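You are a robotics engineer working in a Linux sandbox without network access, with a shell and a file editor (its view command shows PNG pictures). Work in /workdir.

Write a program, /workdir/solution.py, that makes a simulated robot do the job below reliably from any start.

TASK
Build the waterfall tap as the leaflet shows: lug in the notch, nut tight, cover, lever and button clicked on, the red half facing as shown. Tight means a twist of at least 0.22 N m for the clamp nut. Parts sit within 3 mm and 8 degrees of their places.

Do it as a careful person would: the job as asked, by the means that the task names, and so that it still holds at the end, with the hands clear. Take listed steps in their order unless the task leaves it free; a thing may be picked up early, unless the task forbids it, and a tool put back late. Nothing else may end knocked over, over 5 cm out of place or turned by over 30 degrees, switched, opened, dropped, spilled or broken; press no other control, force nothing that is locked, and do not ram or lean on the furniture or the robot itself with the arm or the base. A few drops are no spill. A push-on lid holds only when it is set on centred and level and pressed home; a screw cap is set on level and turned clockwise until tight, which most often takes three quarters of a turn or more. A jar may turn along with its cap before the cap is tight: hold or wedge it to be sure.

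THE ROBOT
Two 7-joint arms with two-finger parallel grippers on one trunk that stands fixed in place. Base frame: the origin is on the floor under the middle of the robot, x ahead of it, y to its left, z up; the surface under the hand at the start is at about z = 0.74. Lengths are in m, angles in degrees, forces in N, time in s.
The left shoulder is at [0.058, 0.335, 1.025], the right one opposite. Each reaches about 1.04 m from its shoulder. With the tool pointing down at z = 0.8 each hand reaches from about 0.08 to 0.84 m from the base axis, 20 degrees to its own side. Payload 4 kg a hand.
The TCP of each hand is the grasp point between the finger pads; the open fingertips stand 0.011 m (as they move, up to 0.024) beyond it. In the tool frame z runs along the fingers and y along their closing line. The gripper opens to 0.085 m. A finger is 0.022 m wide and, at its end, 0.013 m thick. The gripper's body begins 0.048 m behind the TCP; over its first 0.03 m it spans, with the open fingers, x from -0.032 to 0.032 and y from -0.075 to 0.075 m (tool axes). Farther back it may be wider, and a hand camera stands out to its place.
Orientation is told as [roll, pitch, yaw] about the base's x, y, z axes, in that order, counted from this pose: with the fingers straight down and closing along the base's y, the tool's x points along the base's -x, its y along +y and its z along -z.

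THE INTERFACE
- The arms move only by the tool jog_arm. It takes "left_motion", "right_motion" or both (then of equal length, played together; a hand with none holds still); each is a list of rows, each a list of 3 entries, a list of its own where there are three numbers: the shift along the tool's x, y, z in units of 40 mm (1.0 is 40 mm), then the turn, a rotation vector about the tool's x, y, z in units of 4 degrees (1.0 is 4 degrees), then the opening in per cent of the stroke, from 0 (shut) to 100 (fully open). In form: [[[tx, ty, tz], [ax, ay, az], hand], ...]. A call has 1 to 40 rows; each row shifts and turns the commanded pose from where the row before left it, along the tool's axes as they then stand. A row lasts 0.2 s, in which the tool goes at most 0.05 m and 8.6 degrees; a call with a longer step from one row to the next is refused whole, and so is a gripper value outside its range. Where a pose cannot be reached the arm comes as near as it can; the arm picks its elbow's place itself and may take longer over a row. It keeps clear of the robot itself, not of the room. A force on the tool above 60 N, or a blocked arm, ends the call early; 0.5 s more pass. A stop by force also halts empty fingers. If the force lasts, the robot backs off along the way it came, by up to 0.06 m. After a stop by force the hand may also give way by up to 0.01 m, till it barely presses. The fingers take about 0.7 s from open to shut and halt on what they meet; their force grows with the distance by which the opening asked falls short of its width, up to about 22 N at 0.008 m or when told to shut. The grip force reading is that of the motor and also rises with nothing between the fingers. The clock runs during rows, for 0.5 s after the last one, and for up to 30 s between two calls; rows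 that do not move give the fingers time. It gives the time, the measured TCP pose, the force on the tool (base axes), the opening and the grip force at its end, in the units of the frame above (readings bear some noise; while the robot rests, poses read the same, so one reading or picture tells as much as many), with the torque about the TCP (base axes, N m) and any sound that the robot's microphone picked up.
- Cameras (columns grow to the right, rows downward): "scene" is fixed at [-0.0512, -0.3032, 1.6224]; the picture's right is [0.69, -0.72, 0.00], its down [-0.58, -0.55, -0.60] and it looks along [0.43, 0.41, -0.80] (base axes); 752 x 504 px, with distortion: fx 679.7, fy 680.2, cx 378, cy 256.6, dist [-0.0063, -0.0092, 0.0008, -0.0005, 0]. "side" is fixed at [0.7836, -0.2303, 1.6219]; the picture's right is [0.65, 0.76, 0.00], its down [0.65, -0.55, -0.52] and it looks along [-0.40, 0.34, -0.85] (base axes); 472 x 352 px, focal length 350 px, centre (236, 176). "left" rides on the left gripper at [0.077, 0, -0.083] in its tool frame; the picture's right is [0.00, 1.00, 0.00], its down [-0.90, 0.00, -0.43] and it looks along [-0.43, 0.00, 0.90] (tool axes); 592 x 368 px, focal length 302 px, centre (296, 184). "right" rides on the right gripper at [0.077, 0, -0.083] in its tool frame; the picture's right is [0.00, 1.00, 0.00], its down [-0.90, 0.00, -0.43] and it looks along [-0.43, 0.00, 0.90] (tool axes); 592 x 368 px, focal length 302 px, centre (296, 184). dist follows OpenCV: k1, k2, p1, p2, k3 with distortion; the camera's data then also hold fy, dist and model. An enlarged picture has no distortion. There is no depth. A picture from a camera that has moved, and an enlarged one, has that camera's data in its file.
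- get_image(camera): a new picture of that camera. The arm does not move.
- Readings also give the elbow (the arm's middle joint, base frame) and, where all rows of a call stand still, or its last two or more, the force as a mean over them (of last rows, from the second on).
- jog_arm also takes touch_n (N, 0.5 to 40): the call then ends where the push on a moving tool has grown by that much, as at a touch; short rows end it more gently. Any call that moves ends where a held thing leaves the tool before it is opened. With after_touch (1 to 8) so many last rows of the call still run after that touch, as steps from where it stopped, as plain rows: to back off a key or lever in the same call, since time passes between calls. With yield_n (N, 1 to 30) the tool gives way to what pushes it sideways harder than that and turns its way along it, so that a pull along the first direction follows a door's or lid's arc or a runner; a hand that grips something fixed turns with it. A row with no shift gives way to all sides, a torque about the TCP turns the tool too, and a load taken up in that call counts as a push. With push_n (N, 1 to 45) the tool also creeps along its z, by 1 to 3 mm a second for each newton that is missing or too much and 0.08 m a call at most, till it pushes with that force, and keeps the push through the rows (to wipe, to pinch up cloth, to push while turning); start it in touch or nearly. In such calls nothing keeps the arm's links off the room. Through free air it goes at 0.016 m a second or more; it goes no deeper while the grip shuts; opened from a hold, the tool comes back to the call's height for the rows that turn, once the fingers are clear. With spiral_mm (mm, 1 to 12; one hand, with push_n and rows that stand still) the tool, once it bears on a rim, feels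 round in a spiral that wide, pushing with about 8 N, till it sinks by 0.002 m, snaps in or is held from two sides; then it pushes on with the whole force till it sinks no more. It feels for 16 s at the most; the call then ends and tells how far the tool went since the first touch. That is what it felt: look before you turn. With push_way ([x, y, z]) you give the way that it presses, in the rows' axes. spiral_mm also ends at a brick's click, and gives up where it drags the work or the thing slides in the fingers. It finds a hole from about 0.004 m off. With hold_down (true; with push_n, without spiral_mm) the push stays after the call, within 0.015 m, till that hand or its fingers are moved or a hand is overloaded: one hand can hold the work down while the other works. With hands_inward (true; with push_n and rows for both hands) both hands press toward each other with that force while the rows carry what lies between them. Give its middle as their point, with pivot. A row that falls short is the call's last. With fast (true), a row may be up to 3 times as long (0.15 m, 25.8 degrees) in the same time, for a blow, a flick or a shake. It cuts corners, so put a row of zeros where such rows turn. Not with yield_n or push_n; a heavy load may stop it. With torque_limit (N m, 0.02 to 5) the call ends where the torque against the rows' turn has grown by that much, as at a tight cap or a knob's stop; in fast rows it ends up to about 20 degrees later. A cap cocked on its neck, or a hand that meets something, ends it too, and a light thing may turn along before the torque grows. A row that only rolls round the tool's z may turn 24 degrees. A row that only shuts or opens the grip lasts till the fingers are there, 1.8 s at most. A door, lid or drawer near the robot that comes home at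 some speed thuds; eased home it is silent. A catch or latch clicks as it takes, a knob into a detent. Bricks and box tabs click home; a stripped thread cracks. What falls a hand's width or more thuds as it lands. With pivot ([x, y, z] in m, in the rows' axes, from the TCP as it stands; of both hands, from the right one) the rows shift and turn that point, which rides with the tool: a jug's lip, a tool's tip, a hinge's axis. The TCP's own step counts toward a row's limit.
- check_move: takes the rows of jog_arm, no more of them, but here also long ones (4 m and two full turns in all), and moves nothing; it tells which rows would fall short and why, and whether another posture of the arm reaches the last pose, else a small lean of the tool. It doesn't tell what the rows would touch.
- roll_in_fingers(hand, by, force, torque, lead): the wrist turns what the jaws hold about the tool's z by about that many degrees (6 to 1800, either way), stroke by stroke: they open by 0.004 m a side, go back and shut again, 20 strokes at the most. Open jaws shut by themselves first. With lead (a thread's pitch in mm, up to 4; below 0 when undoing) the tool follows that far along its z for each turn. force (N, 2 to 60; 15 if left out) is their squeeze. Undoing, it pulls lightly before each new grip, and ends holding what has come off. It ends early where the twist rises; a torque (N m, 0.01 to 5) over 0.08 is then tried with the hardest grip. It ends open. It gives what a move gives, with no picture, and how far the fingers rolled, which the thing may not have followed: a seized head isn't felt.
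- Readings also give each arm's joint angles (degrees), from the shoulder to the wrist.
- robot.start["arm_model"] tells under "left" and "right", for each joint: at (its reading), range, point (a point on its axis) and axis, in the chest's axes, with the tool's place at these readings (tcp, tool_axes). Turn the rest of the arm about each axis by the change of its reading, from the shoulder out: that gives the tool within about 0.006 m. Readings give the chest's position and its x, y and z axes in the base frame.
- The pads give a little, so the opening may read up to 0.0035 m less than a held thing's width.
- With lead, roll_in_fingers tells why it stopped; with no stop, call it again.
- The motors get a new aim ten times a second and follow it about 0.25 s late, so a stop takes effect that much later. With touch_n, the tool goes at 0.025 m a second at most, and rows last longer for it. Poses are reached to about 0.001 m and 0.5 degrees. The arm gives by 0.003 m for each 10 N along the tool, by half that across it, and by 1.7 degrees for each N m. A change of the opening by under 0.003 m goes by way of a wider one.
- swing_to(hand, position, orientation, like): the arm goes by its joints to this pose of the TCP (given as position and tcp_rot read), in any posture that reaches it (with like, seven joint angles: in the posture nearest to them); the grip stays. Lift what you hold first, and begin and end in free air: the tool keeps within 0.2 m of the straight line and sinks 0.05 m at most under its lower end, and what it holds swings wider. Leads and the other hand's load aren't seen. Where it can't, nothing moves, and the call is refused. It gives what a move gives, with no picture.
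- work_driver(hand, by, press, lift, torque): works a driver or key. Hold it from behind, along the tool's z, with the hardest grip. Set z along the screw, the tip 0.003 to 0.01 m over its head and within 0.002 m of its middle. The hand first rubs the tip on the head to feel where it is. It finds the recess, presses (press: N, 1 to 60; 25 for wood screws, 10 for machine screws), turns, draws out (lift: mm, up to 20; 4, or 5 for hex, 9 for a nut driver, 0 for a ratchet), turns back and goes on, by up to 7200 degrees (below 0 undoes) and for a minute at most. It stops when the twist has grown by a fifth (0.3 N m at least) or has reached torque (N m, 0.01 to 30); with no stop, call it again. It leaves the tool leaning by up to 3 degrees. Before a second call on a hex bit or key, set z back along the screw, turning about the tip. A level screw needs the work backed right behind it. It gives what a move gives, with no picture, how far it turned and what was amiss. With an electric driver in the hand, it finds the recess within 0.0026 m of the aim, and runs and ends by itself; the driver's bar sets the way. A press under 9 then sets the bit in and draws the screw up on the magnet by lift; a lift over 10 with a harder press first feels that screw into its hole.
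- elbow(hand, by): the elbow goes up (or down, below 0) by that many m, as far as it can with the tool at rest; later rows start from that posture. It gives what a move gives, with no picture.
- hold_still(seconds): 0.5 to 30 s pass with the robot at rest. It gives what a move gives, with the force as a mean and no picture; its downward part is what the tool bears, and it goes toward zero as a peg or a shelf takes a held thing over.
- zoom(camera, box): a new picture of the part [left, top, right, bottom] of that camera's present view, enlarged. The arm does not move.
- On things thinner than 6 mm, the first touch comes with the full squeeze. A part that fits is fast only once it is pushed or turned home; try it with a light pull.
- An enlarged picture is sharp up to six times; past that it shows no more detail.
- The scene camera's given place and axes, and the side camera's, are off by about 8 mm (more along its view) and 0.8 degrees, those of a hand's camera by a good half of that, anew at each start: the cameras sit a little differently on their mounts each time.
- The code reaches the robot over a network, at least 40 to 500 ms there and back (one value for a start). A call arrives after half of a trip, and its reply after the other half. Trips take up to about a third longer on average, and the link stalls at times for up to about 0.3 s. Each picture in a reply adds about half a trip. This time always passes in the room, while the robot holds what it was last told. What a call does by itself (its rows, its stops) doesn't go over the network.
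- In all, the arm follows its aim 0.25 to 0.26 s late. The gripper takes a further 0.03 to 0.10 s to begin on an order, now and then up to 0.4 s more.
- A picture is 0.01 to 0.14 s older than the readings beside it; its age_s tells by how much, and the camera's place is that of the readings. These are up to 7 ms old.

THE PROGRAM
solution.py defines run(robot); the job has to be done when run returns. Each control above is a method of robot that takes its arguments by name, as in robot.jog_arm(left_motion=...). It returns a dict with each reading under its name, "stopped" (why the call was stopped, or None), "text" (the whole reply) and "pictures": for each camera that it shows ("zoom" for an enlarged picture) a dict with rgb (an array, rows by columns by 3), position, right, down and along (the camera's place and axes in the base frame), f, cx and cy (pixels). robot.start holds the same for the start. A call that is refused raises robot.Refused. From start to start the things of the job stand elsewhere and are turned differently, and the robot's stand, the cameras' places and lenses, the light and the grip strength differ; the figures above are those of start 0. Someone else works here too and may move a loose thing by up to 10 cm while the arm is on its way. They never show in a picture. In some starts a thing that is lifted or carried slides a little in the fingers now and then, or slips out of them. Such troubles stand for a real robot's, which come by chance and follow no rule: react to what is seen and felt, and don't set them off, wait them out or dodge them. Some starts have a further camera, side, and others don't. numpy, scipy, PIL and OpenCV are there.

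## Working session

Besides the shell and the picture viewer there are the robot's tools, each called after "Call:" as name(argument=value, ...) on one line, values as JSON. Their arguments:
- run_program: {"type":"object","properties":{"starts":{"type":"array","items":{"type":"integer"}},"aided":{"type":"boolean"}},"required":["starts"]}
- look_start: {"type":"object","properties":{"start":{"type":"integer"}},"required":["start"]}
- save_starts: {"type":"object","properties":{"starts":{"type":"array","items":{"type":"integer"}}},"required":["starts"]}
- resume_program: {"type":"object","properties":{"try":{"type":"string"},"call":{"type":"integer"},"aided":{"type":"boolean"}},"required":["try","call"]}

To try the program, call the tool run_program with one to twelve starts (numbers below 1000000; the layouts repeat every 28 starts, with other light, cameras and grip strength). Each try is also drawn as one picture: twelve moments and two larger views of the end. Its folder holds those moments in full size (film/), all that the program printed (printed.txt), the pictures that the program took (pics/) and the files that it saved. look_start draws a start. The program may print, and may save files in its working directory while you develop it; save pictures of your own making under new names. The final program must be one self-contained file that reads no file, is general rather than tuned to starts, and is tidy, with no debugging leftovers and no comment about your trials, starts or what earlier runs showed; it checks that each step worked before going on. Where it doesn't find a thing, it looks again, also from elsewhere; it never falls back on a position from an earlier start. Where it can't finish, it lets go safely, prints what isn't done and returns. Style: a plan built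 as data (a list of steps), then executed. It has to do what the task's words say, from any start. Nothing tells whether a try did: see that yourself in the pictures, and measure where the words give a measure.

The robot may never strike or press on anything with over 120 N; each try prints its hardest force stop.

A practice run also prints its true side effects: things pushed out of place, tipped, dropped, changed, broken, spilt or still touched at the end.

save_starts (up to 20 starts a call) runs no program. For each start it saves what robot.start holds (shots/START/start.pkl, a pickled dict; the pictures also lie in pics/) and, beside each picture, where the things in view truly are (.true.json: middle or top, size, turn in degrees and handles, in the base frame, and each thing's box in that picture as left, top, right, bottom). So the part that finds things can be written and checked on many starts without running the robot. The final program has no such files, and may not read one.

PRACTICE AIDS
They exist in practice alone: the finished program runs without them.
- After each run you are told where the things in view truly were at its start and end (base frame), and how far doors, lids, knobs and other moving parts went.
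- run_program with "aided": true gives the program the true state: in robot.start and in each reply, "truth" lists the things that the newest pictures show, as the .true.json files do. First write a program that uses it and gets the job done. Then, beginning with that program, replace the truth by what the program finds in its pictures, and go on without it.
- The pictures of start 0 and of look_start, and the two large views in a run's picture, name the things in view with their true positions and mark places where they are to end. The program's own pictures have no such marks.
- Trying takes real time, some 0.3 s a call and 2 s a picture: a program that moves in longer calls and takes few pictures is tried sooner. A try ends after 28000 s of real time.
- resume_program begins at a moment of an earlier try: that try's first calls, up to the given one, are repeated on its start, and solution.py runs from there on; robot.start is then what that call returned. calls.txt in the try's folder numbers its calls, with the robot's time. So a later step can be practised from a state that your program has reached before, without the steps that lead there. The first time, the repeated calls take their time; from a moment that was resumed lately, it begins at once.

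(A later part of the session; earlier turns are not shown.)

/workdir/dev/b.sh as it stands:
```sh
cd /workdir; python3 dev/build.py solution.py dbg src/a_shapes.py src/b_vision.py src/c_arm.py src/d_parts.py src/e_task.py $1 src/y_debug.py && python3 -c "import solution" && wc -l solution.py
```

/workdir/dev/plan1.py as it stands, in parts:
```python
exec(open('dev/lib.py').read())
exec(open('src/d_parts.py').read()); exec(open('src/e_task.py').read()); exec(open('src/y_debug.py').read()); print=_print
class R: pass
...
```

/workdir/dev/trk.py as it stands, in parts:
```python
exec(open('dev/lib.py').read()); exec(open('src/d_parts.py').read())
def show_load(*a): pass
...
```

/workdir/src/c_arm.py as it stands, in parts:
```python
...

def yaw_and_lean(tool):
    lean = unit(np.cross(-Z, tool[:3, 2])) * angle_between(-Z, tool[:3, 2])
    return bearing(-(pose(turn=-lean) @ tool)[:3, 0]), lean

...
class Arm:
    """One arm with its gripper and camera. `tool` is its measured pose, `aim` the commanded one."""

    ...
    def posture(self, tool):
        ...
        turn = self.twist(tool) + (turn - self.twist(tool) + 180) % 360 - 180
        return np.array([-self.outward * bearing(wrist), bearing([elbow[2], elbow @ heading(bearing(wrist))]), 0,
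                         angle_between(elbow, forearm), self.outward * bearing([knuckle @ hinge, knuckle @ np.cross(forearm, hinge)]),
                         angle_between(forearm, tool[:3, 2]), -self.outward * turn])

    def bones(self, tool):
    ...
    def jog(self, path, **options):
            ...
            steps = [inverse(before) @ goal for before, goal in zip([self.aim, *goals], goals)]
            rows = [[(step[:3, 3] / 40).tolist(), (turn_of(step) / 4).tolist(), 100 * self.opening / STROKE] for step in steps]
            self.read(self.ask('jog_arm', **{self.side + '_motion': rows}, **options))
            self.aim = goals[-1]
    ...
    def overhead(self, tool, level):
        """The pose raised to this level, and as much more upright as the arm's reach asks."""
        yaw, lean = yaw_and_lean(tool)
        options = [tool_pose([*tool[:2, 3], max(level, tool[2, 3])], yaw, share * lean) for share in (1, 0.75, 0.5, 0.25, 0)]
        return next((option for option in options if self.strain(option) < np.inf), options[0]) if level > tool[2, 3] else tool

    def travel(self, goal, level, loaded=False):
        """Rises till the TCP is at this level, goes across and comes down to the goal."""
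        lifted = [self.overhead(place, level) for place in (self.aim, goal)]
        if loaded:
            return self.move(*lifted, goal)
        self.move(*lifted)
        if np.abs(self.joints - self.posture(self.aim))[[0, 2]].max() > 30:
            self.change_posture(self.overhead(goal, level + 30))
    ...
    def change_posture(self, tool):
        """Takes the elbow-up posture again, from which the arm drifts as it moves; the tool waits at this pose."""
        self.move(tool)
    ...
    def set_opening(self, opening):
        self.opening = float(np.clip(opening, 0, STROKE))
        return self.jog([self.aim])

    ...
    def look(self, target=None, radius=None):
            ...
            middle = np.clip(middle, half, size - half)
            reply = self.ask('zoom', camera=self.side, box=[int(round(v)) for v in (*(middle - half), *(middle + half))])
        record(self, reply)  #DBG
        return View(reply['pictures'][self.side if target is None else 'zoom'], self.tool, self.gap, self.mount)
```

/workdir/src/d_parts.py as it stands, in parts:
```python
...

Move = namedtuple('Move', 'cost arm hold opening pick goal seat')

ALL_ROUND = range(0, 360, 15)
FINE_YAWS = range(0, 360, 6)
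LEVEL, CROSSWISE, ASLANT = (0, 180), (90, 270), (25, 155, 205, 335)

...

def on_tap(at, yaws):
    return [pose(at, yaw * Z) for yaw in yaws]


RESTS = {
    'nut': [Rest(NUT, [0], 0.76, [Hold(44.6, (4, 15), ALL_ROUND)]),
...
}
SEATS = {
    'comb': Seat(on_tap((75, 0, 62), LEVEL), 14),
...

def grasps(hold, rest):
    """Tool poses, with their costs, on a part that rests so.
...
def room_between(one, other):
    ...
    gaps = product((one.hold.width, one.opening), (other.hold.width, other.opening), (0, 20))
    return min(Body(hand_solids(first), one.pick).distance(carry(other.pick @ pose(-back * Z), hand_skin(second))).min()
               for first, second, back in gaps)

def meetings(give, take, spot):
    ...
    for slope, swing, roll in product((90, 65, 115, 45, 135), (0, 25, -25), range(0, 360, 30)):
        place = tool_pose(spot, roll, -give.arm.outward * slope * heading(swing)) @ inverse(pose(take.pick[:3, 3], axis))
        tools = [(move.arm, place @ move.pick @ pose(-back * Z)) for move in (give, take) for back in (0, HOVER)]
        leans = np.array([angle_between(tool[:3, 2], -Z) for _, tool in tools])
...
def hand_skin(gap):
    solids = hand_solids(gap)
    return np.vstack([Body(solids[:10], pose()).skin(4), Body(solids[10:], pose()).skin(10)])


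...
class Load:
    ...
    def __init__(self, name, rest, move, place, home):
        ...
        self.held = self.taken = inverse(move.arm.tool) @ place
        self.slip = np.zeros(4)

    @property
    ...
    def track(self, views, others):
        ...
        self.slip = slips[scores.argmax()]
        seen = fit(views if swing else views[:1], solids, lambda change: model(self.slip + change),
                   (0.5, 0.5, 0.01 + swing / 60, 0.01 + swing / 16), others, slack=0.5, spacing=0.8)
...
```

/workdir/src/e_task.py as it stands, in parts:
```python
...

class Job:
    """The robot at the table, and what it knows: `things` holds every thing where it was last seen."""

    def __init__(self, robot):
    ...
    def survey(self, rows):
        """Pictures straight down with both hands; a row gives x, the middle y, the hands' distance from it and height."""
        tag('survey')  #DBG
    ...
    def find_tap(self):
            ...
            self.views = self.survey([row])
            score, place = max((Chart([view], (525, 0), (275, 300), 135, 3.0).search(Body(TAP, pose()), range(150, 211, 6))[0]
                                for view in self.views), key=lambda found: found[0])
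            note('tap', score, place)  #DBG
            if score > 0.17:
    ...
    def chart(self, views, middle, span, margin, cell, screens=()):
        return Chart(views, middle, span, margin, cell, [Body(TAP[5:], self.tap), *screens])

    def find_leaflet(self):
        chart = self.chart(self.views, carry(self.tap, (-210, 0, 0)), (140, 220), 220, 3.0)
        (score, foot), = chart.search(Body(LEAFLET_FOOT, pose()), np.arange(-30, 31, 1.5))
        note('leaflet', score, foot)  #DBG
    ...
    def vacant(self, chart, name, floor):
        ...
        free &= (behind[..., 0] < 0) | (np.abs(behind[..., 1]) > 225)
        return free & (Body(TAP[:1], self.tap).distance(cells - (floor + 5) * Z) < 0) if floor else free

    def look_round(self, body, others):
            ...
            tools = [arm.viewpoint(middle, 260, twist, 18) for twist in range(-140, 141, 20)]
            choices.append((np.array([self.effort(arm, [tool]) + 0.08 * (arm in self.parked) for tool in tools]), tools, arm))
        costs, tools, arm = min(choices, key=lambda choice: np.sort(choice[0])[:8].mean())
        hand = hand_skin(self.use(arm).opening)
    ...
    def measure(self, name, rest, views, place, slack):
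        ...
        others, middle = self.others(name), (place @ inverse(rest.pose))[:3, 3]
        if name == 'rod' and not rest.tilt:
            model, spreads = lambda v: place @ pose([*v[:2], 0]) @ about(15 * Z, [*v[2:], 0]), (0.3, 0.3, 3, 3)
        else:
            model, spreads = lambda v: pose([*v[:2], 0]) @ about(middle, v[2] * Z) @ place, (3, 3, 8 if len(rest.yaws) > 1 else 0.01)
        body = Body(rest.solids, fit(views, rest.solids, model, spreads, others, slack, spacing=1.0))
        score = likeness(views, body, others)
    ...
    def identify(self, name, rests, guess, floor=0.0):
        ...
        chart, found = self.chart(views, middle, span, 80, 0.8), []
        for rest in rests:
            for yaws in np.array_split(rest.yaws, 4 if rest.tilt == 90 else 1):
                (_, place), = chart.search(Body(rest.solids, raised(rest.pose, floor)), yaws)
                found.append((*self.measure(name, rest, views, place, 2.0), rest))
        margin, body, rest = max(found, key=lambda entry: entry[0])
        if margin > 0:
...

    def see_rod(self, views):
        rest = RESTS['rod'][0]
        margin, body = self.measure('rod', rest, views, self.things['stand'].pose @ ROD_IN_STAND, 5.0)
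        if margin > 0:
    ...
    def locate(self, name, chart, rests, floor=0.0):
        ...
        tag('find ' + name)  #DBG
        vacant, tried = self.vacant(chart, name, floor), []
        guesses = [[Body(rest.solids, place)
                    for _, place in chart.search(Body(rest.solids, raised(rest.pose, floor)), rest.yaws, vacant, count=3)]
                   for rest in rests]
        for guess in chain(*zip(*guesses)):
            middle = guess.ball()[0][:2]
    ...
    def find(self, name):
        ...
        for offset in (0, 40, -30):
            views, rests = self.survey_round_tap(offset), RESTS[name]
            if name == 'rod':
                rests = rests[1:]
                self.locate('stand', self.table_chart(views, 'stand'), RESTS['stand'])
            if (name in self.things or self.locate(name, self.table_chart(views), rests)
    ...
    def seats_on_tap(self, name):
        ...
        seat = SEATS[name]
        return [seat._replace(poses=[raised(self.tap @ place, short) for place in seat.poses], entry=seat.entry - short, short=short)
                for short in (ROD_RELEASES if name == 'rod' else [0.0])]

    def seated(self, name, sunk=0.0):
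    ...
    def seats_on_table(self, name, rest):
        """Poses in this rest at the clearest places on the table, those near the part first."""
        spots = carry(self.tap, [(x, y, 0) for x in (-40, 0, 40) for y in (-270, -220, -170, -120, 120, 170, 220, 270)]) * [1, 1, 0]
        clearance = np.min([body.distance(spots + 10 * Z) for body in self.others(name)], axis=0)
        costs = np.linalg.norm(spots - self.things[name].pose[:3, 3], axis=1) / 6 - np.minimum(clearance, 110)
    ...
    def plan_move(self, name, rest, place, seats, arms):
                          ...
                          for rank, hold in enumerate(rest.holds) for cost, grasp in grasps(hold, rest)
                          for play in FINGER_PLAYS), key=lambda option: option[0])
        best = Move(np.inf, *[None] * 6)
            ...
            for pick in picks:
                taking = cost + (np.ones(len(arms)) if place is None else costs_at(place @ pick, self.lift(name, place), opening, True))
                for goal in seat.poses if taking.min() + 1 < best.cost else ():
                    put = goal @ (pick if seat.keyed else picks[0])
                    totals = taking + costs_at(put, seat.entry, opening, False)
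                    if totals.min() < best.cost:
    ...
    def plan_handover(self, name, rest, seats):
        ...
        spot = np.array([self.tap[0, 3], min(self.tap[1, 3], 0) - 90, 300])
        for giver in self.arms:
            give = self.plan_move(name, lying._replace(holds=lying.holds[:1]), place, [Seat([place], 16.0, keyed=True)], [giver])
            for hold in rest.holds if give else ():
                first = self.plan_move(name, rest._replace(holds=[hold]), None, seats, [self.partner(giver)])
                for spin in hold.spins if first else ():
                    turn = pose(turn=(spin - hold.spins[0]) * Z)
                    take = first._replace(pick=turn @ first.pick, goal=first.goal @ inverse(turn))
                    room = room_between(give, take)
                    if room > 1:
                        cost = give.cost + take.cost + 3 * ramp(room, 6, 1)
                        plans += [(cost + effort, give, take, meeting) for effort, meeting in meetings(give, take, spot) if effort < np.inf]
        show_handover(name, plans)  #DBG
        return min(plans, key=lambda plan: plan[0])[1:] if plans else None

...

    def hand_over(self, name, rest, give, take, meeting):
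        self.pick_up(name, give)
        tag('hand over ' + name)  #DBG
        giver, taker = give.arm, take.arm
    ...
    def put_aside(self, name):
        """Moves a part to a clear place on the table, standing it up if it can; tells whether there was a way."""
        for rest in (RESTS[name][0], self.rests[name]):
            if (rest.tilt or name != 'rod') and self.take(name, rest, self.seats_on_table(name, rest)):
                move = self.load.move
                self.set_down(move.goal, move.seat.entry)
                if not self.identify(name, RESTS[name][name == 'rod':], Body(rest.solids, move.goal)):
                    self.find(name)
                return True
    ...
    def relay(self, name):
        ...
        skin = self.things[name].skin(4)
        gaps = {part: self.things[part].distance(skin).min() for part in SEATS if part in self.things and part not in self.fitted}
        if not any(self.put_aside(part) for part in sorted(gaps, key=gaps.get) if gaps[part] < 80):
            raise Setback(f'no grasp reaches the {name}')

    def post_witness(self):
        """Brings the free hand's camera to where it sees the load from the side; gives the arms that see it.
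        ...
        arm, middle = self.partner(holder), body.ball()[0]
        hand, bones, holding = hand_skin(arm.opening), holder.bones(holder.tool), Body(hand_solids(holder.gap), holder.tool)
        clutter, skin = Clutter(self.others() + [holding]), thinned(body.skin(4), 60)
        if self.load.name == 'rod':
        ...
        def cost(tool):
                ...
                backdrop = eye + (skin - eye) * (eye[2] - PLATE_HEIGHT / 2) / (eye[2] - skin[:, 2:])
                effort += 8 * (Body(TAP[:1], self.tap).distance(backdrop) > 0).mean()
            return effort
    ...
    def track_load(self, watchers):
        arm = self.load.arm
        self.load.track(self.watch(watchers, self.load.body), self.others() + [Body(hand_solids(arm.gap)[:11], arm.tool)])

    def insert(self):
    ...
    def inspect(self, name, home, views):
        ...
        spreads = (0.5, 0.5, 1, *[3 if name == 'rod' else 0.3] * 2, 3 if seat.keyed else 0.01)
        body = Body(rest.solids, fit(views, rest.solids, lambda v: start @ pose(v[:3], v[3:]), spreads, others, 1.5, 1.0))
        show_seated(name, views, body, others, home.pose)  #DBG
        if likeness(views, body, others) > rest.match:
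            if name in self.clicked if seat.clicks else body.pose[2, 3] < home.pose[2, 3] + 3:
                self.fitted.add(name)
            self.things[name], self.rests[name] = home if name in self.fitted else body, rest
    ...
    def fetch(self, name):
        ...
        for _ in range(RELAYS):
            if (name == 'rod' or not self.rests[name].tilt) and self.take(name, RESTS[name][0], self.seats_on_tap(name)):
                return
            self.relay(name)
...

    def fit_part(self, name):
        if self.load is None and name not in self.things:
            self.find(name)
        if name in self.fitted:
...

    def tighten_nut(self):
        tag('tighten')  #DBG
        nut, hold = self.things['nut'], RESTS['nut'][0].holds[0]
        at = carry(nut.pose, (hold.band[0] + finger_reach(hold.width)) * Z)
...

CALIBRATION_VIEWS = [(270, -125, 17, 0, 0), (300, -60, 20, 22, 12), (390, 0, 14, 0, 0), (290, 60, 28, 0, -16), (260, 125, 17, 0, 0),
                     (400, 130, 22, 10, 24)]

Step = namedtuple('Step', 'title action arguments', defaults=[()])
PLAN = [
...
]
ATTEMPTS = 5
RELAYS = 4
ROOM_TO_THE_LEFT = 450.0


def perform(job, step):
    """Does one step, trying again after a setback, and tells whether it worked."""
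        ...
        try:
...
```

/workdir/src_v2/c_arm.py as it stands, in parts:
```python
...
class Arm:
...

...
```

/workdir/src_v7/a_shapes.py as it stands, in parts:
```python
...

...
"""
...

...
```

```bash
cd /workdir; export OMP_NUM_THREADS=1 OPENBLAS_NUM_THREADS=1; cat dev/ed.py; cat > /tmp/e18.py <<'EOF'
exec(open('dev/ed.py').read())
edit('src/a_shapes.py',
('''"""Builds the waterfall tap: comb, cartridge, nut, cover, lever, button and pop-up rod.

Things are found by fitting models of their shapes to the hand cameras' pictures.
''','''"""Builds the waterfall tap: comb, cartridge, nut, cover, lever, button and pop-up rod.

PLAN, at the end, lists the steps; each checks its own result and is tried again after a setback.
Things are found by fitting models of their shapes to the hand cameras' pictures.
'''),
("def carry(matrix, points):\n","def carry(matrix, points):\n    \"\"\"Points given in a pose's frame, as seen from outside it.\"\"\"\n"),
("def steps_between(low, high, spacing):\n","def steps_between(low, high, spacing):\n    \"\"\"The middles of equal steps of about this size.\"\"\"\n"),
("""TAP = [
    box((-62, 48), (-62, 62), (0, PLATE_HEIGHT), bevel=0.5, shows='t', trust=0.02, tint='dark'),
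    *(Prism(ring_of(4.7, range(0, 360, 60), (x, y)), (14, 17), shows='t', tint='pale')
      for x in (-50, 36) for y in (-50, 50)),
""","""PLATE = [box((-62, 48), (-62, 62), (0, PLATE_HEIGHT), bevel=0.5, shows='t', trust=0.02, tint='dark')]
BOLTS = [Prism(ring_of(4.7, range(0, 360, 60), (x, y)), (14, 17), shows='t', tint='pale')
         for x in (-50, 36) for y in (-50, 50)]
TAP_BODY = [
"""),
("""for side in (-1, 1)),
]
COMB = [""","""for side in (-1, 1)),
]
TAP = PLATE + BOLTS + TAP_BODY
COMB = ["""),
("""NUT_ON_ITS_RIM = [Tube(22.3, (0, 13), bore=19.5, shows='bs'), Tube(22.3, (13, 16.1), bore=11, shows='t')]
""","""NUT_ON_ITS_RIM = [
    Tube(22.3, (0, 13), bore=19.5, shows='bs'),
    Tube(22.3, (13, 16.1), bore=11, shows='t'),
]
"""),
("""FALLEN_ROD = [ROD[0], Tube(7, (76, 88), shows='s', tint='grey'), ROD[2], Tube(3, (0, 70), shows='bs', tint='grey')]
""","""FALLEN_ROD = [
    Tube(5.4, (88, 92), shows='t'),
    Tube(7, (76, 88), shows='s', tint='grey'),
    Tube(5.4, (70, 76), shows='b'),
    Tube(3, (0, 70), shows='bs', tint='grey'),
]

WRIST = box((-32, 32), (-48, 48), (-78, -48))
ARM_END = [
    box((-60, 44), (-45, 45), (-130, -78)),
    box((44, 108), (-25, 25), (-125, -72)),
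    Tube(48, (-330, -130)),
]
"""),
('''def hand_solids(gap):
    """The gripper in its tool frame: the fingers and the palm, then the wrist, the camera and the arm's end."""
    tip, inner = finger_reach(gap), gap / 2
    fingers = [box((-half, half), (side * inner, side * (inner + thickness)), (tip - back, tip - front))
               for side in (-1, 1)
               for half, thickness, front, back in ((11, 8, 0, 38), (11, 14, 6, 38), (13, 22, 24, 45), (14, 32, 36, 58))]
    knuckles = [box((-20, 20), (side * max(inner - 3, 1), side * 75), (-78, min(tip - 52, -28))) for side in (-1, 1)]
    return fingers + knuckles + [box((-32, 32), (-48, 48), (-78, -48)),
                                 box((-60, 44), (-45, 45), (-130, -78)),
                                 box((44, 108), (-25, 25), (-125, -72)),
                                 Tube(48, (-330, -130))]
''','''def finger_solids(gap):
    """The fingers, which thicken from the tips back, and their knuckles, in the tool's frame."""
    tip, inner = finger_reach(gap), gap / 2
    pieces = (11, 8, 0, 38), (11, 14, 6, 38), (13, 22, 24, 45), (14, 32, 36, 58)
    fingers = [box((-half, half), (side * inner, side * (inner + thickness)), (tip - back, tip - front))
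               for side in (-1, 1) for half, thickness, front, back in pieces]
    knuckles = [box((-20, 20), (side * max(inner - 3, 1), side * 75), (-78, min(tip - 52, -28))) for side in (-1, 1)]
    return fingers + knuckles


def hand_solids(gap):
    return finger_solids(gap) + [PALM] + ARM_END
'''),
("WRIST = box(","\n# Behind the fingers, in the tool's frame: the palm, then the wrist, the camera and the arm's last link.\nPALM = box("),
("]\n\n\n# Behind the fingers","]\n\n# Behind the fingers"))
edit('src/b_vision.py',
("FAINT_EDGE = 0.03\n","FAINT_EDGE = 0.03\nSIGHT_STEPS = np.r_[0.8, 1.5, 2.5, np.arange(4, 40, 2), np.arange(40, 170, 4)]\n"),
("""SIGHT_STEPS = np.r_[0.8, 1.5, 2.5, np.arange(4, 40, 2), np.arange(40, 170, 4)]


def in_sight(points, eye, bodies, depths=lambda far: SIGHT_STEPS):
""","""def in_sight(points, eye, bodies, depths=lambda far: SIGHT_STEPS):
    \"\"\"Which points have no body on their line to the eye, as tried at these depths from each point.\"\"\"
"""),
("def doubled(normals):\n","def doubled(normals):\n    \"\"\"The vectors at twice the angle, so that opposite normals count alike.\"\"\"\n"),
("        self.hand = Body(hand_solids(gap), tool)\n","        self.hand, self.fingers = Body(hand_solids(gap), tool), Body(finger_solids(gap), tool)\n"),
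("[Body(view.hand.solids[:10], view.tool), *self.screens]","[view.fingers, *self.screens]"),
("        self.tool, self.mount = tool, mount\n","        self.mount = mount\n        self.tool = tool  #DBG\n"),
("""        return edges[broadside, :3], uv[broadside], unit(ways[broadside, ::-1] * [1, -1]), edges[broadside, 6].astype(int)
""","""        edges, uv, ways = edges[broadside], uv[broadside], ways[broadside]
        return edges[:, :3], uv, unit(ways[:, ::-1] * [1, -1]), edges[:, 6].astype(int)
"""),
("""        patches = {tint: np.array(skin)[in_sight(np.array(skin), eye, [body])] for tint, skin in patches.items() if skin}
""","""        patches = {tint: np.array(skin) for tint, skin in patches.items() if skin}
        patches = {tint: skin[in_sight(skin, eye, [body])] for tint, skin in patches.items()}
        patches = {tint: thinned(skin, 40) for tint, skin in patches.items() if len(skin)}
"""),
("""        patches = {tint: thinned(skin, 40) for tint, skin in patches.items() if len(skin)}
        return points""","        return points"),
("""        for (x, y), height, weight in zip(corners, np.round(points[:, 2] / 3) * 3, np.resize(weights, len(points)).tolist()):
""","""        heights = np.round(points[:, 2] / 3) * 3
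        for (x, y), height, weight in zip(corners, heights, np.resize(weights, len(points)).tolist()):
"""),
("""            change = np.zeros(len(values))
            for _ in range(6):
                weights = np.concatenate([mark[4] for mark in marks]) / (1 + ((miss + slopes @ change) / (0.4 * reach)) ** 2)
""","""            change, trust = np.zeros(len(values)), np.concatenate([weights for *_, weights in marks])
            for _ in range(6):
                weights = trust / (1 + ((miss + slopes @ change) / (0.4 * reach)) ** 2)
"""),
("    face = face[(face[:, 2] == 14.8)]\n","    face = face[face[:, 2] == BUTTON[0].high]\n"),
("Tube(6, (0, 14.8)).skin(0.4)","Tube(6, (0, BUTTON[0].high)).skin(0.4)"))
edit('src/c_arm.py',
("""        return np.array([-self.outward * bearing(wrist), bearing([elbow[2], elbow @ heading(bearing(wrist))]), 0,
                         angle_between(elbow, forearm), self.outward * bearing([knuckle @ hinge, knuckle @ np.cross(forearm, hinge)]),
                         angle_between(forearm, tool[:3, 2]), -self.outward * turn])
""","""        tilt = bearing([elbow[2], elbow @ heading(bearing(wrist))])
        roll = bearing([knuckle @ hinge, knuckle @ np.cross(forearm, hinge)])
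        return np.array([-self.outward * bearing(wrist), tilt, 0, angle_between(elbow, forearm),
                         self.outward * roll, angle_between(forearm, tool[:3, 2]), -self.outward * turn])
"""),
("""            rows = [[(step[:3, 3] / 40).tolist(), (turn_of(step) / 4).tolist(), 100 * self.opening / STROKE] for step in steps]
""","""            per_cent = 100 * self.opening / STROKE
            rows = [[(step[:3, 3] / 40).tolist(), (turn_of(step) / 4).tolist(), per_cent] for step in steps]
"""),
("""        yaw, lean = yaw_and_lean(tool)
        options = [tool_pose([*tool[:2, 3], max(level, tool[2, 3])], yaw, share * lean) for share in (1, 0.75, 0.5, 0.25, 0)]
        return next((option for option in options if self.strain(option) < np.inf), options[0]) if level > tool[2, 3] else tool
""","""        if level <= tool[2, 3]:
            return tool
        yaw, lean = yaw_and_lean(tool)
        options = [tool_pose([*tool[:2, 3], level], yaw, share * lean) for share in (1, 0.75, 0.5, 0.25, 0)]
        return next((option for option in options if self.strain(option) < np.inf), options[0])
"""),
("""            reply = self.ask('zoom', camera=self.side, box=[int(round(v)) for v in (*(middle - half), *(middle + half))])
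""","""            corners = *(middle - half), *(middle + half)
            reply = self.ask('zoom', camera=self.side, box=[int(round(value)) for value in corners])
"""),
("def yaw_and_lean(tool):\n","def yaw_and_lean(tool):\n    \"\"\"The reverse of tool_pose.\"\"\"\n"),
('''    """One arm with its gripper and camera. `tool` is its measured pose, `aim` the commanded one."""''',
'''    """One arm with its gripper and camera. `tool` and `gap` are measured, `aim` and `opening` commanded.
    The wrist keeps to the right of y = `leftmost`."""'''),
("""        self.move(*lifted)
        if np""","""        self.move(*lifted)
        if np"""),
('''        """Rises till the TCP is at this level, goes across and comes down to the goal."""''',
'''        """Rises till the TCP is at this level, goes across and comes down to the goal.
        An empty hand's arm takes its usual posture again on the way, if it has drifted far from that."""'''),
('''        """Takes the elbow-up posture again, from which the arm drifts as it moves; the tool waits at this pose."""''',
'''        """Takes the elbow-up posture while the tool waits at this pose."""'''),
("        return self.jog([self.aim])","        self.jog([self.aim])"))
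s=open('src/d_parts.py').read(); a=s.index('RESTS = {'); b=s.index('SEATS = {')
s=s[:a]+'''# Each thing's upright rest comes first. The things are sought in this order, the easiest first.
RESTS = {
    'nut': [
        Rest(NUT, [0], 0.76, [Hold(44.6, (4, 15), ALL_ROUND)]),
        Rest(FALLEN_NUT, [0], 0.76, [Hold(44.6, (0, 12), ALL_ROUND)], 180, tilted(180, 16.1, 0)),
        Rest(NUT_ON_ITS_RIM, FINE_YAWS, 0.6, [Hold(44.6, (0, 12), LEVEL)], 90, tilted(90, 8, 22.5)),
    ],
    'lever': [
        Rest(LEVER, FINE_YAWS, 0.46, [Hold(44, (5, 22), LEVEL + ASLANT), Hold(44, (13, 22), LEVEL + ASLANT)]),
        Rest(FALLEN_LEVER, FINE_YAWS, 0.5, [Hold(44, (0, 10), LEVEL + ASLANT)], 180, tilted(180, 24.1, 0)),
        *(Rest(solids, FINE_YAWS, 0.46, [Hold(6.8, (-6, 11), LEVEL, pose((50, 0, 20.4), -90 * up * X))],
               90, pose(22 * Z, 9.4 * Y) @ pose(turn=90 * up * X) @ pose(-12 * Z))
          for up, solids in LEVER_ON_ITS_SIDE.items()),
    ],
    'stand': [
        Rest(STAND, [0], 0.5),
    ],
    'cover': [
        Rest(COVER, [0], 0.48, [Hold(50, (4, 16), ALL_ROUND)]),
        Rest(FALLEN_COVER, [0], 0.5, [Hold(50, (0, 12), ALL_ROUND)], 180, tilted(180, 24.7, 0)),
        Rest(COVER_ON_ITS_RIM, FINE_YAWS, 0.53, [Hold(50, (0, 12), LEVEL)], 90, tilted(90, 8, 25.3)),
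    ],
    'cartridge': [
        Rest(CARTRIDGE, COARSE_YAWS, 0.48, [Hold(21, (44, 57), ALL_ROUND)]),
        Rest(FALLEN_CARTRIDGE, FINE_YAWS, 0.5, [Hold(30, (4, 28), LEVEL), Hold(30, (4, 28), ASLANT)],
             90, tilted(90, 25, 15)),
    ],
    'button': [
        Rest(BUTTON, COARSE_YAWS, 0.44, [Hold(19, (7, 14), ALL_ROUND)]),
        Rest(FALLEN_BUTTON, COARSE_YAWS, 0.53, [], 65, tilted(65, 0, 6)),
        Rest(FALLEN_BUTTON, COARSE_YAWS, 0.53,
             [Hold(13.2, (0, 5), LEVEL), Hold(14.8, (-5, 5), CROSSWISE, pose(7.4 * Z, -90 * Y))],
             90, tilted(90, 8, 9.5)),
        Rest(FALLEN_BUTTON, [0], 0.56, [Hold(13.2, (0, 5), ALL_ROUND)], 180, tilted(180, 14.8, 0)),
    ],
    'comb': [
        Rest(COMB, range(0, 180, 10), 0.46, [Hold(12, (16, 27), CROSSWISE), Hold(32, (16.5, 27), LEVEL)]),
        Rest(FALLEN_COMB, FINE_YAWS, 0.56,
             [Hold(32, (0, 13), LEVEL), Hold(27, (-3.5, 6), CROSSWISE, pose(13.5 * Z, -90 * Y))],
             90, tilted(90, 13.5, 6)),
        Rest(FALLEN_COMB, FINE_YAWS, 0.45, [Hold(12, (0, 13), CROSSWISE)],
             90, tilted(90, 13.5, 16) @ pose(turn=90 * Z)),
        Rest(FALLEN_COMB, range(0, 180, 6), 0.56, [Hold(32, (0, 13), LEVEL)], 180, tilted(180, 27, 0)),
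    ],
    'rod': [
        Rest(ROD, [0], 0.45, [Hold(14, (77, 90), ALL_ROUND)]),
        Rest(FALLEN_ROD, range(0, 360, 3), 0.37,
             [Hold(6, (44, 66), LEVEL), Hold(14, (77, 88), LEVEL), Hold(6, (18, 40), LEVEL)],
             90, tilted(87, 50, 5.6)),
    ],
}
'''+s[b:]
open('src/d_parts.py','w').write(s)
edit('src/d_parts.py',
("FINE_YAWS = range(0, 360, 6)\n","FINE_YAWS, COARSE_YAWS = range(0, 360, 6), range(0, 360, 12)\n"),
("Move = namedtuple('Move', 'cost arm hold opening pick goal seat')\n","""Move = namedtuple('Move', 'cost arm hold opening pick goal seat')
Move.__doc__ = \"\"\"The tool takes the pose `pick` in the part's frame, and brings the part to the pose `goal`.\"\"\"
"""),
("def on_tap(at, yaws):\n","def on_tap(at, yaws):\n    \"\"\"Poses in the tap's frame.\"\"\"\n"),
("""        place = tool_pose(spot, roll, -give.arm.outward * slope * heading(swing)) @ inverse(pose(take.pick[:3, 3], axis))
""","""        lean = -give.arm.outward * slope * heading(swing)
        place = tool_pose(spot, roll, lean) @ inverse(pose(take.pick[:3, 3], axis))
"""),
("""    solids = hand_solids(gap)
    return np.vstack([Body(solids[:10], pose()).skin(4), Body(solids[10:], pose()).skin(10)])
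""","""    return np.vstack([Body(finger_solids(gap), pose()).skin(4), Body([PALM, *ARM_END], pose()).skin(10)])
"""),
("""        self.slip = np.zeros(4)
""","""        self.slip = np.zeros(4)  # A shift across the fingers, one upward, and turns about the tool's x and y.
"""),
("""        seen = fit(views if swing""","""        seen = fit(views if swing"""))
edit('src/e_task.py',
("""class Job:
    \"\"\"The robot at the table, and what it knows: `things` holds every thing where it was last seen.\"\"\"
""","""ATTEMPTS = 5
RELAYS = 4
ROOM_TO_THE_LEFT = 450.0
# Distance, twist of the wrist, slant in the picture, and the tool's lean toward the shoulder and aside.
CALIBRATION_VIEWS = [(270, -125, 17, 0, 0), (300, -60, 20, 22, 12), (390, 0, 14, 0, 0),
                     (290, 60, 28, 0, -16), (260, 125, 17, 0, 0), (400, 130, 22, 10, 24)]


class Job:
    \"\"\"The robot at the table, and what it knows: `things` holds every thing where it was last seen,
    `rests` how it lay there, and `load` what is being carried.\"\"\"
"""),
("""CALIBRATION_VIEWS = [(270, -125, 17, 0, 0), (300, -60, 20, 22, 12), (390, 0, 14, 0, 0), (290, 60, 28, 0, -16), (260, 125, 17, 0, 0),
                     (400, 130, 22, 10, 24)]

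Step =""","""# ---------------------------------------------------------------- the plan

Step ="""),
("""]
ATTEMPTS = 5
RELAYS = 4
ROOM_TO_THE_LEFT = 450.0


def perform""","""]


def perform"""),
('''"""Pictures straight down with both hands; a row gives x, the middle y, the hands' distance from it and height."""''',
'''"""Pictures from above with both hands; a row gives x, the middle y, the hands' distance from it and height."""'''),
("""            score, place = max((Chart([view], (525, 0), (275, 300), 135, 3.0).search(Body(TAP, pose()), range(150, 211, 6))[0]
                                for view in self.views), key=lambda found: found[0])
""","""            charts = (Chart([view], (525, 0), (275, 300), 135, 3.0) for view in self.views)
            score, place = max((chart.search(Body(TAP, pose()), range(150, 211, 6))[0] for chart in charts), key=first)
"""),
("Body(TAP[5:], self.tap)","Body(TAP_BODY, self.tap)"),
("Body(TAP[:1], self.tap).distance(cells","Body(PLATE, self.tap).distance(cells"),
("Body(TAP[:1], self.tap).distance(backdrop","Body(PLATE, self.tap).distance(backdrop"),
("""            choices.append((np.array([self.effort(arm, [tool]) + 0.08 * (arm in self.parked) for tool in tools]), tools, arm))
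""","""            costs = np.array([self.effort(arm, [tool]) for tool in tools]) + 0.08 * (arm in self.parked)
            choices.append((costs, tools, arm))
"""),
("""        if name == 'rod' and not rest.tilt:
            model, spreads = lambda v: place @ pose([*v[:2], 0]) @ about(15 * Z, [*v[2:], 0]), (0.3, 0.3, 3, 3)
        else:
            model, spreads = lambda v: pose([*v[:2], 0]) @ about(middle, v[2] * Z) @ place, (3, 3, 8 if len(rest.yaws) > 1 else 0.01)
""","""
        def leaning(values):
            return place @ pose([*values[:2], 0]) @ about(15 * Z, [*values[2:], 0])

        def shifted(values):
            return pose([*values[:2], 0]) @ about(middle, values[2] * Z) @ place

        if name == 'rod' and not rest.tilt:
            model, spreads = leaning, (0.3, 0.3, 3, 3)
        else:
            model, spreads = shifted, (3, 3, 8 if len(rest.yaws) > 1 else 0.01)
"""),
("max(found, key=lambda entry: entry[0])","max(found, key=first)"),
("""        guesses = [[Body(rest.solids, place)
                    for _, place in chart.search(Body(rest.solids, raised(rest.pose, floor)), rest.yaws, vacant, count=3)]
                   for rest in rests]
        for guess in chain""","""        for rest in rests:
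            found = chart.search(Body(rest.solids, raised(rest.pose, floor)), rest.yaws, vacant, count=3)
            guesses.append([Body(rest.solids, place) for _, place in found])
        for guess in chain"""),
("vacant, tried = self.vacant(chart, name, floor), []","vacant, guesses, tried = self.vacant(chart, name, floor), [], []"),
("""        return [seat._replace(poses=[raised(self.tap @ place, short) for place in seat.poses], entry=seat.entry - short, short=short)
""","""        return [seat._replace(poses=[raised(self.tap @ place, short) for place in seat.poses],
                              entry=seat.entry - short, short=short)
"""),
("""        spots = carry(self.tap, [(x, y, 0) for x in (-40, 0, 40) for y in (-270, -220, -170, -120, 120, 170, 220, 270)]) * [1, 1, 0]
""","""        grid = product((-40, 0, 40), (-270, -220, -170, -120, 120, 170, 220, 270), [0])
        spots = carry(self.tap, list(grid)) * [1, 1, 0]
"""),
("for play in FINGER_PLAYS), key=lambda option: option[0])","for play in FINGER_PLAYS), key=first)"),
("""                taking = cost + (np.ones(len(arms)) if place is None else costs_at(place @ pick, self.lift(name, place), opening, True))
""","""                if place is None:
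                    taking = cost + np.ones(len(arms))
                else:
                    taking = cost + costs_at(place @ pick, self.lift(name, place), opening, watched=True)
"""),
("costs_at(put, seat.entry, opening, False)","costs_at(put, seat.entry, opening, watched=False)"),
("""        for giver in self.arms:
            give = self.plan_move(name, lying._replace(holds=lying.holds[:1]), place, [Seat([place], 16.0, keyed=True)], [giver])
            for hold in rest.holds if give else ():
                first = self.plan_move(name, rest._replace(holds=[hold]), None, seats, [self.partner(giver)])
                for spin in hold.spins if first else ():
                    turn = pose(turn=(spin - hold.spins[0]) * Z)
                    take = first._replace(pick=turn @ first.pick, goal=first.goal @ inverse(turn))
""","""        lying = lying._replace(holds=lying.holds[:1])
        for giver in self.arms:
            give = self.plan_move(name, lying, place, [Seat([place], 16.0, keyed=True)], [giver])
            for hold in rest.holds if give else ():
                onward = self.plan_move(name, rest._replace(holds=[hold]), None, seats, [self.partner(giver)])
                for spin in hold.spins if onward else ():
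                    turn = pose(turn=(spin - hold.spins[0]) * Z)
                    take = onward._replace(pick=turn @ onward.pick, goal=onward.goal @ inverse(turn))
"""),
("""                        plans += [(cost + effort, give, take, meeting) for effort, meeting in meetings(give, take, spot) if effort < np.inf]
""","""                        plans += [(cost + effort, give, take, meeting)
                                  for effort, meeting in meetings(give, take, spot) if effort < np.inf]
"""),
("min(plans, key=lambda plan: plan[0])[1:]","min(plans, key=first)[1:]"),
("""        gaps = {part: self.things[part].distance(skin).min() for part in SEATS if part in self.things and part not in self.fitted}
""","""        loose = [part for part in SEATS if part in self.things and part not in self.fitted]
        gaps = {part: self.things[part].distance(skin).min() for part in loose}
"""),
("""        hand, bones, holding = hand_skin(arm.opening), holder.bones(holder.tool), Body(hand_solids(holder.gap), holder.tool)
""","""        hand, bones = hand_skin(arm.opening), holder.bones(holder.tool)
        holding = Body(hand_solids(holder.gap), holder.tool)
"""),
("""        self.load.track(self.watch(watchers, self.load.body), self.others() + [Body(hand_solids(arm.gap)[:11], arm.tool)])
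""","""        gripper = Body([*finger_solids(arm.gap), PALM], arm.tool)
        self.load.track(self.watch(watchers, self.load.body), [*self.others(), gripper])
"""),
("""        body = Body(rest.solids, fit(views, rest.solids, lambda v: start @ pose(v[:3], v[3:]), spreads, others, 1.5, 1.0))
""","""        place = fit(views, rest.solids, lambda values: start @ pose(values[:3], values[3:]), spreads, others, 1.5, 1.0)
        body = Body(rest.solids, place)
"""),
("""            if name in self.clicked if seat.clicks else body.pose[2, 3] < home.pose[2, 3] + 3:
""","""            if (name in self.clicked) if seat.clicks else (place[2, 3] < home.pose[2, 3] + 3):
"""),
("""            if (name == 'rod' or not self.rests[name].tilt) and self.take(name, RESTS[name][0], self.seats_on_tap(name)):
""","""            ready = name == 'rod' or not self.rests[name].tilt
            if ready and self.take(name, RESTS[name][0], self.seats_on_tap(name)):
"""),
("""    def fit_part(self, name):
""","""    def fit_part(self, name):
        \"\"\"Brings a part from wherever it is, in the hand or on the table, to its seat, and sees that it is home.\"\"\"
"""),
("""    def tighten_nut(self):
""","""    def tighten_nut(self):
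        \"\"\"Rolls the nut down till the twist rises to the torque, and sees that it has sunk by its travel.\"\"\"
"""),
("""    def hand_over(self, name, rest, give, take, meeting):
""","""    def hand_over(self, name, rest, give, take, meeting):
        \"\"\"Turns a fallen part upright by passing it from one hand to the other.\"\"\"
"""),
("""    def see_rod(self, views):
""","""    def see_rod(self, views):
        \"\"\"Notes the rod, if these views show it upright in its stand.\"\"\"
"""),
("""    def find_leaflet(self):
""","""    def find_leaflet(self):
        \"\"\"The leaflet leans behind the tap; the hands must keep clear of it.\"\"\"
"""),
("""    def post_witness(self):""","""    # Fitting parts

    def post_witness(self):"""),
("""                if not self.identify(name, RESTS[name][name == 'rod':], Body(rest.solids, move.goal)):
""","""                if not self.identify(name, table_rests(name), Body(rest.solids, move.goal)):
"""),
("""            views, rests = self.survey_round_tap(offset), RESTS[name]
            if name == 'rod':
                rests = rests[1:]
""","""            views, rests = self.survey_round_tap(offset), table_rests(name)
            if name == 'rod':
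"""),
("""        for rest in (RESTS[name][0], self.rests[name]):
            if (rest.tilt or name != 'rod') and self.take(""","""        for rest in (RESTS[name][0], self.rests[name]):
            if (rest.tilt or name != 'rod') and self.take("""))
edit('src/d_parts.py',
("def grasps(hold, rest):","""def table_rests(name):
    \"\"\"The ways in which a thing can rest on the table; the rod stands only in its stand.\"\"\"
    return RESTS[name][1:] if name == 'rod' else RESTS[name]


def grasps(hold, rest):"""))
edit('src/a_shapes.py',("from itertools import chain, product\n","from itertools import chain, product\nfrom operator import itemgetter\n"),
("X, Y, Z = np.eye(3)\n","X, Y, Z = np.eye(3)\nfirst = itemgetter(0)\n"))
edit('src/d_parts.py',("""    return min(Body(hand_solids(first), one.pick).distance(carry(other.pick @ pose(-back * Z), hand_skin(second))).min()
               for first, second, back in gaps)""","""    return min(Body(hand_solids(gap), one.pick).distance(carry(other.pick @ pose(-back * Z), hand_skin(facing))).min()
               for gap, facing, back in gaps)"""))
EOF
python3 /tmp/e18.py; python3 dev/build.py /tmp/final.py no src/a_shapes.py src/b_vision.py src/c_arm.py src/d_parts.py src/e_task.py; awk 'length>120 {print length": "FNR": "$0}' /tmp/final.py | cut -c1-200; grep -n "\bfirst\b" /tmp/final.py | grep -v '"""' | cut -c1-150; cd /tmp && python3 -c "import final"
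```

```text
def edit(p,*pairs):
    s=open(p).read()
    for a,b in pairs:
        assert s.count(a)==1,(p,a,s.count(a))
        s=s.replace(a,b)
    open(p,'w').write(s)
def between(p,a,b):
    s=open(p).read(); i=s.index(a); return s[i:s.index(b,i)]
22:first = itemgetter(0)
567:    The whole outline is shifted into place first, then each solid's, then each bit of edge.
941:# Each thing's upright rest comes first. The things are sought in this order, the easiest first.
1232:            score, place = max((chart.search(Body(TAP, pose()), range(150, 211, 6))[0] for chart in charts), key=first)
1333:        margin, body, rest = max(found, key=first)
1429:                          for play in FINGER_PLAYS), key=first)
1465:        return min(plans, key=first)[1:] if plans else None
```

```bash
cd /workdir && ls && ls dev src && wc -l src/* && cat dev/b.sh
```

```text
dev
pics
runs
shots
solution.py
src
src_v1
src_v2
src_v3
src_v4
src_v5
src_v6
src_v7
start0
v
dev:
b.sh
ba0.py
base.py
base2.py
build.py
cal0.npy
cal017.pkl
cal019.pkl
collect1.py
d16.py
ed.py
elb.py
elb2.py
fall0.py
fall1.py
fall2.py
fall3.py
fk.py
h_drop.py
h_drop2.py
h_leaf.py
h_side.py
h_spin.py
h_tip.py
h_wheel.py
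jl.py
lay.py
layouts.pkl
leaf2.py
lib.py
m1.py
m2.py
mkloads.py
mont.py
obs019.pkl
p1.py
p2.py
p3.py
p4.py
p5.py
p6.py
p6p.py
plan1.py
plan2.py
probe.py
probe2.py
rect.py
replay.py
scan.py
scan2.py
seat1.py
show.py
side1.py
side2.py
slides.py
spin1.py
spin2.py
t1.py
t10.py
t11.py
t16.py
t2.py
t3.py
t4.py
t5.py
t6.py
t7.py
t8.py
t9.py
taps.pkl
trk.py
why.py
why2.py
wit.py

src:
a_shapes.py
b_vision.py
c_arm.py
d_parts.py
e_task.py
y_debug.py
  327 src/a_shapes.py
  325 src/b_vision.py
  262 src/c_arm.py
  236 src/d_parts.py
  683 src/e_task.py
   81 src/y_debug.py
 1914 total
cd /workdir; python3 dev/build.py solution.py dbg src/a_shapes.py src/b_vision.py src/c_arm.py src/d_parts.py src/e_task.py $1 src/y_debug.py && python3 -c "import solution" && wc -l solution.py
```

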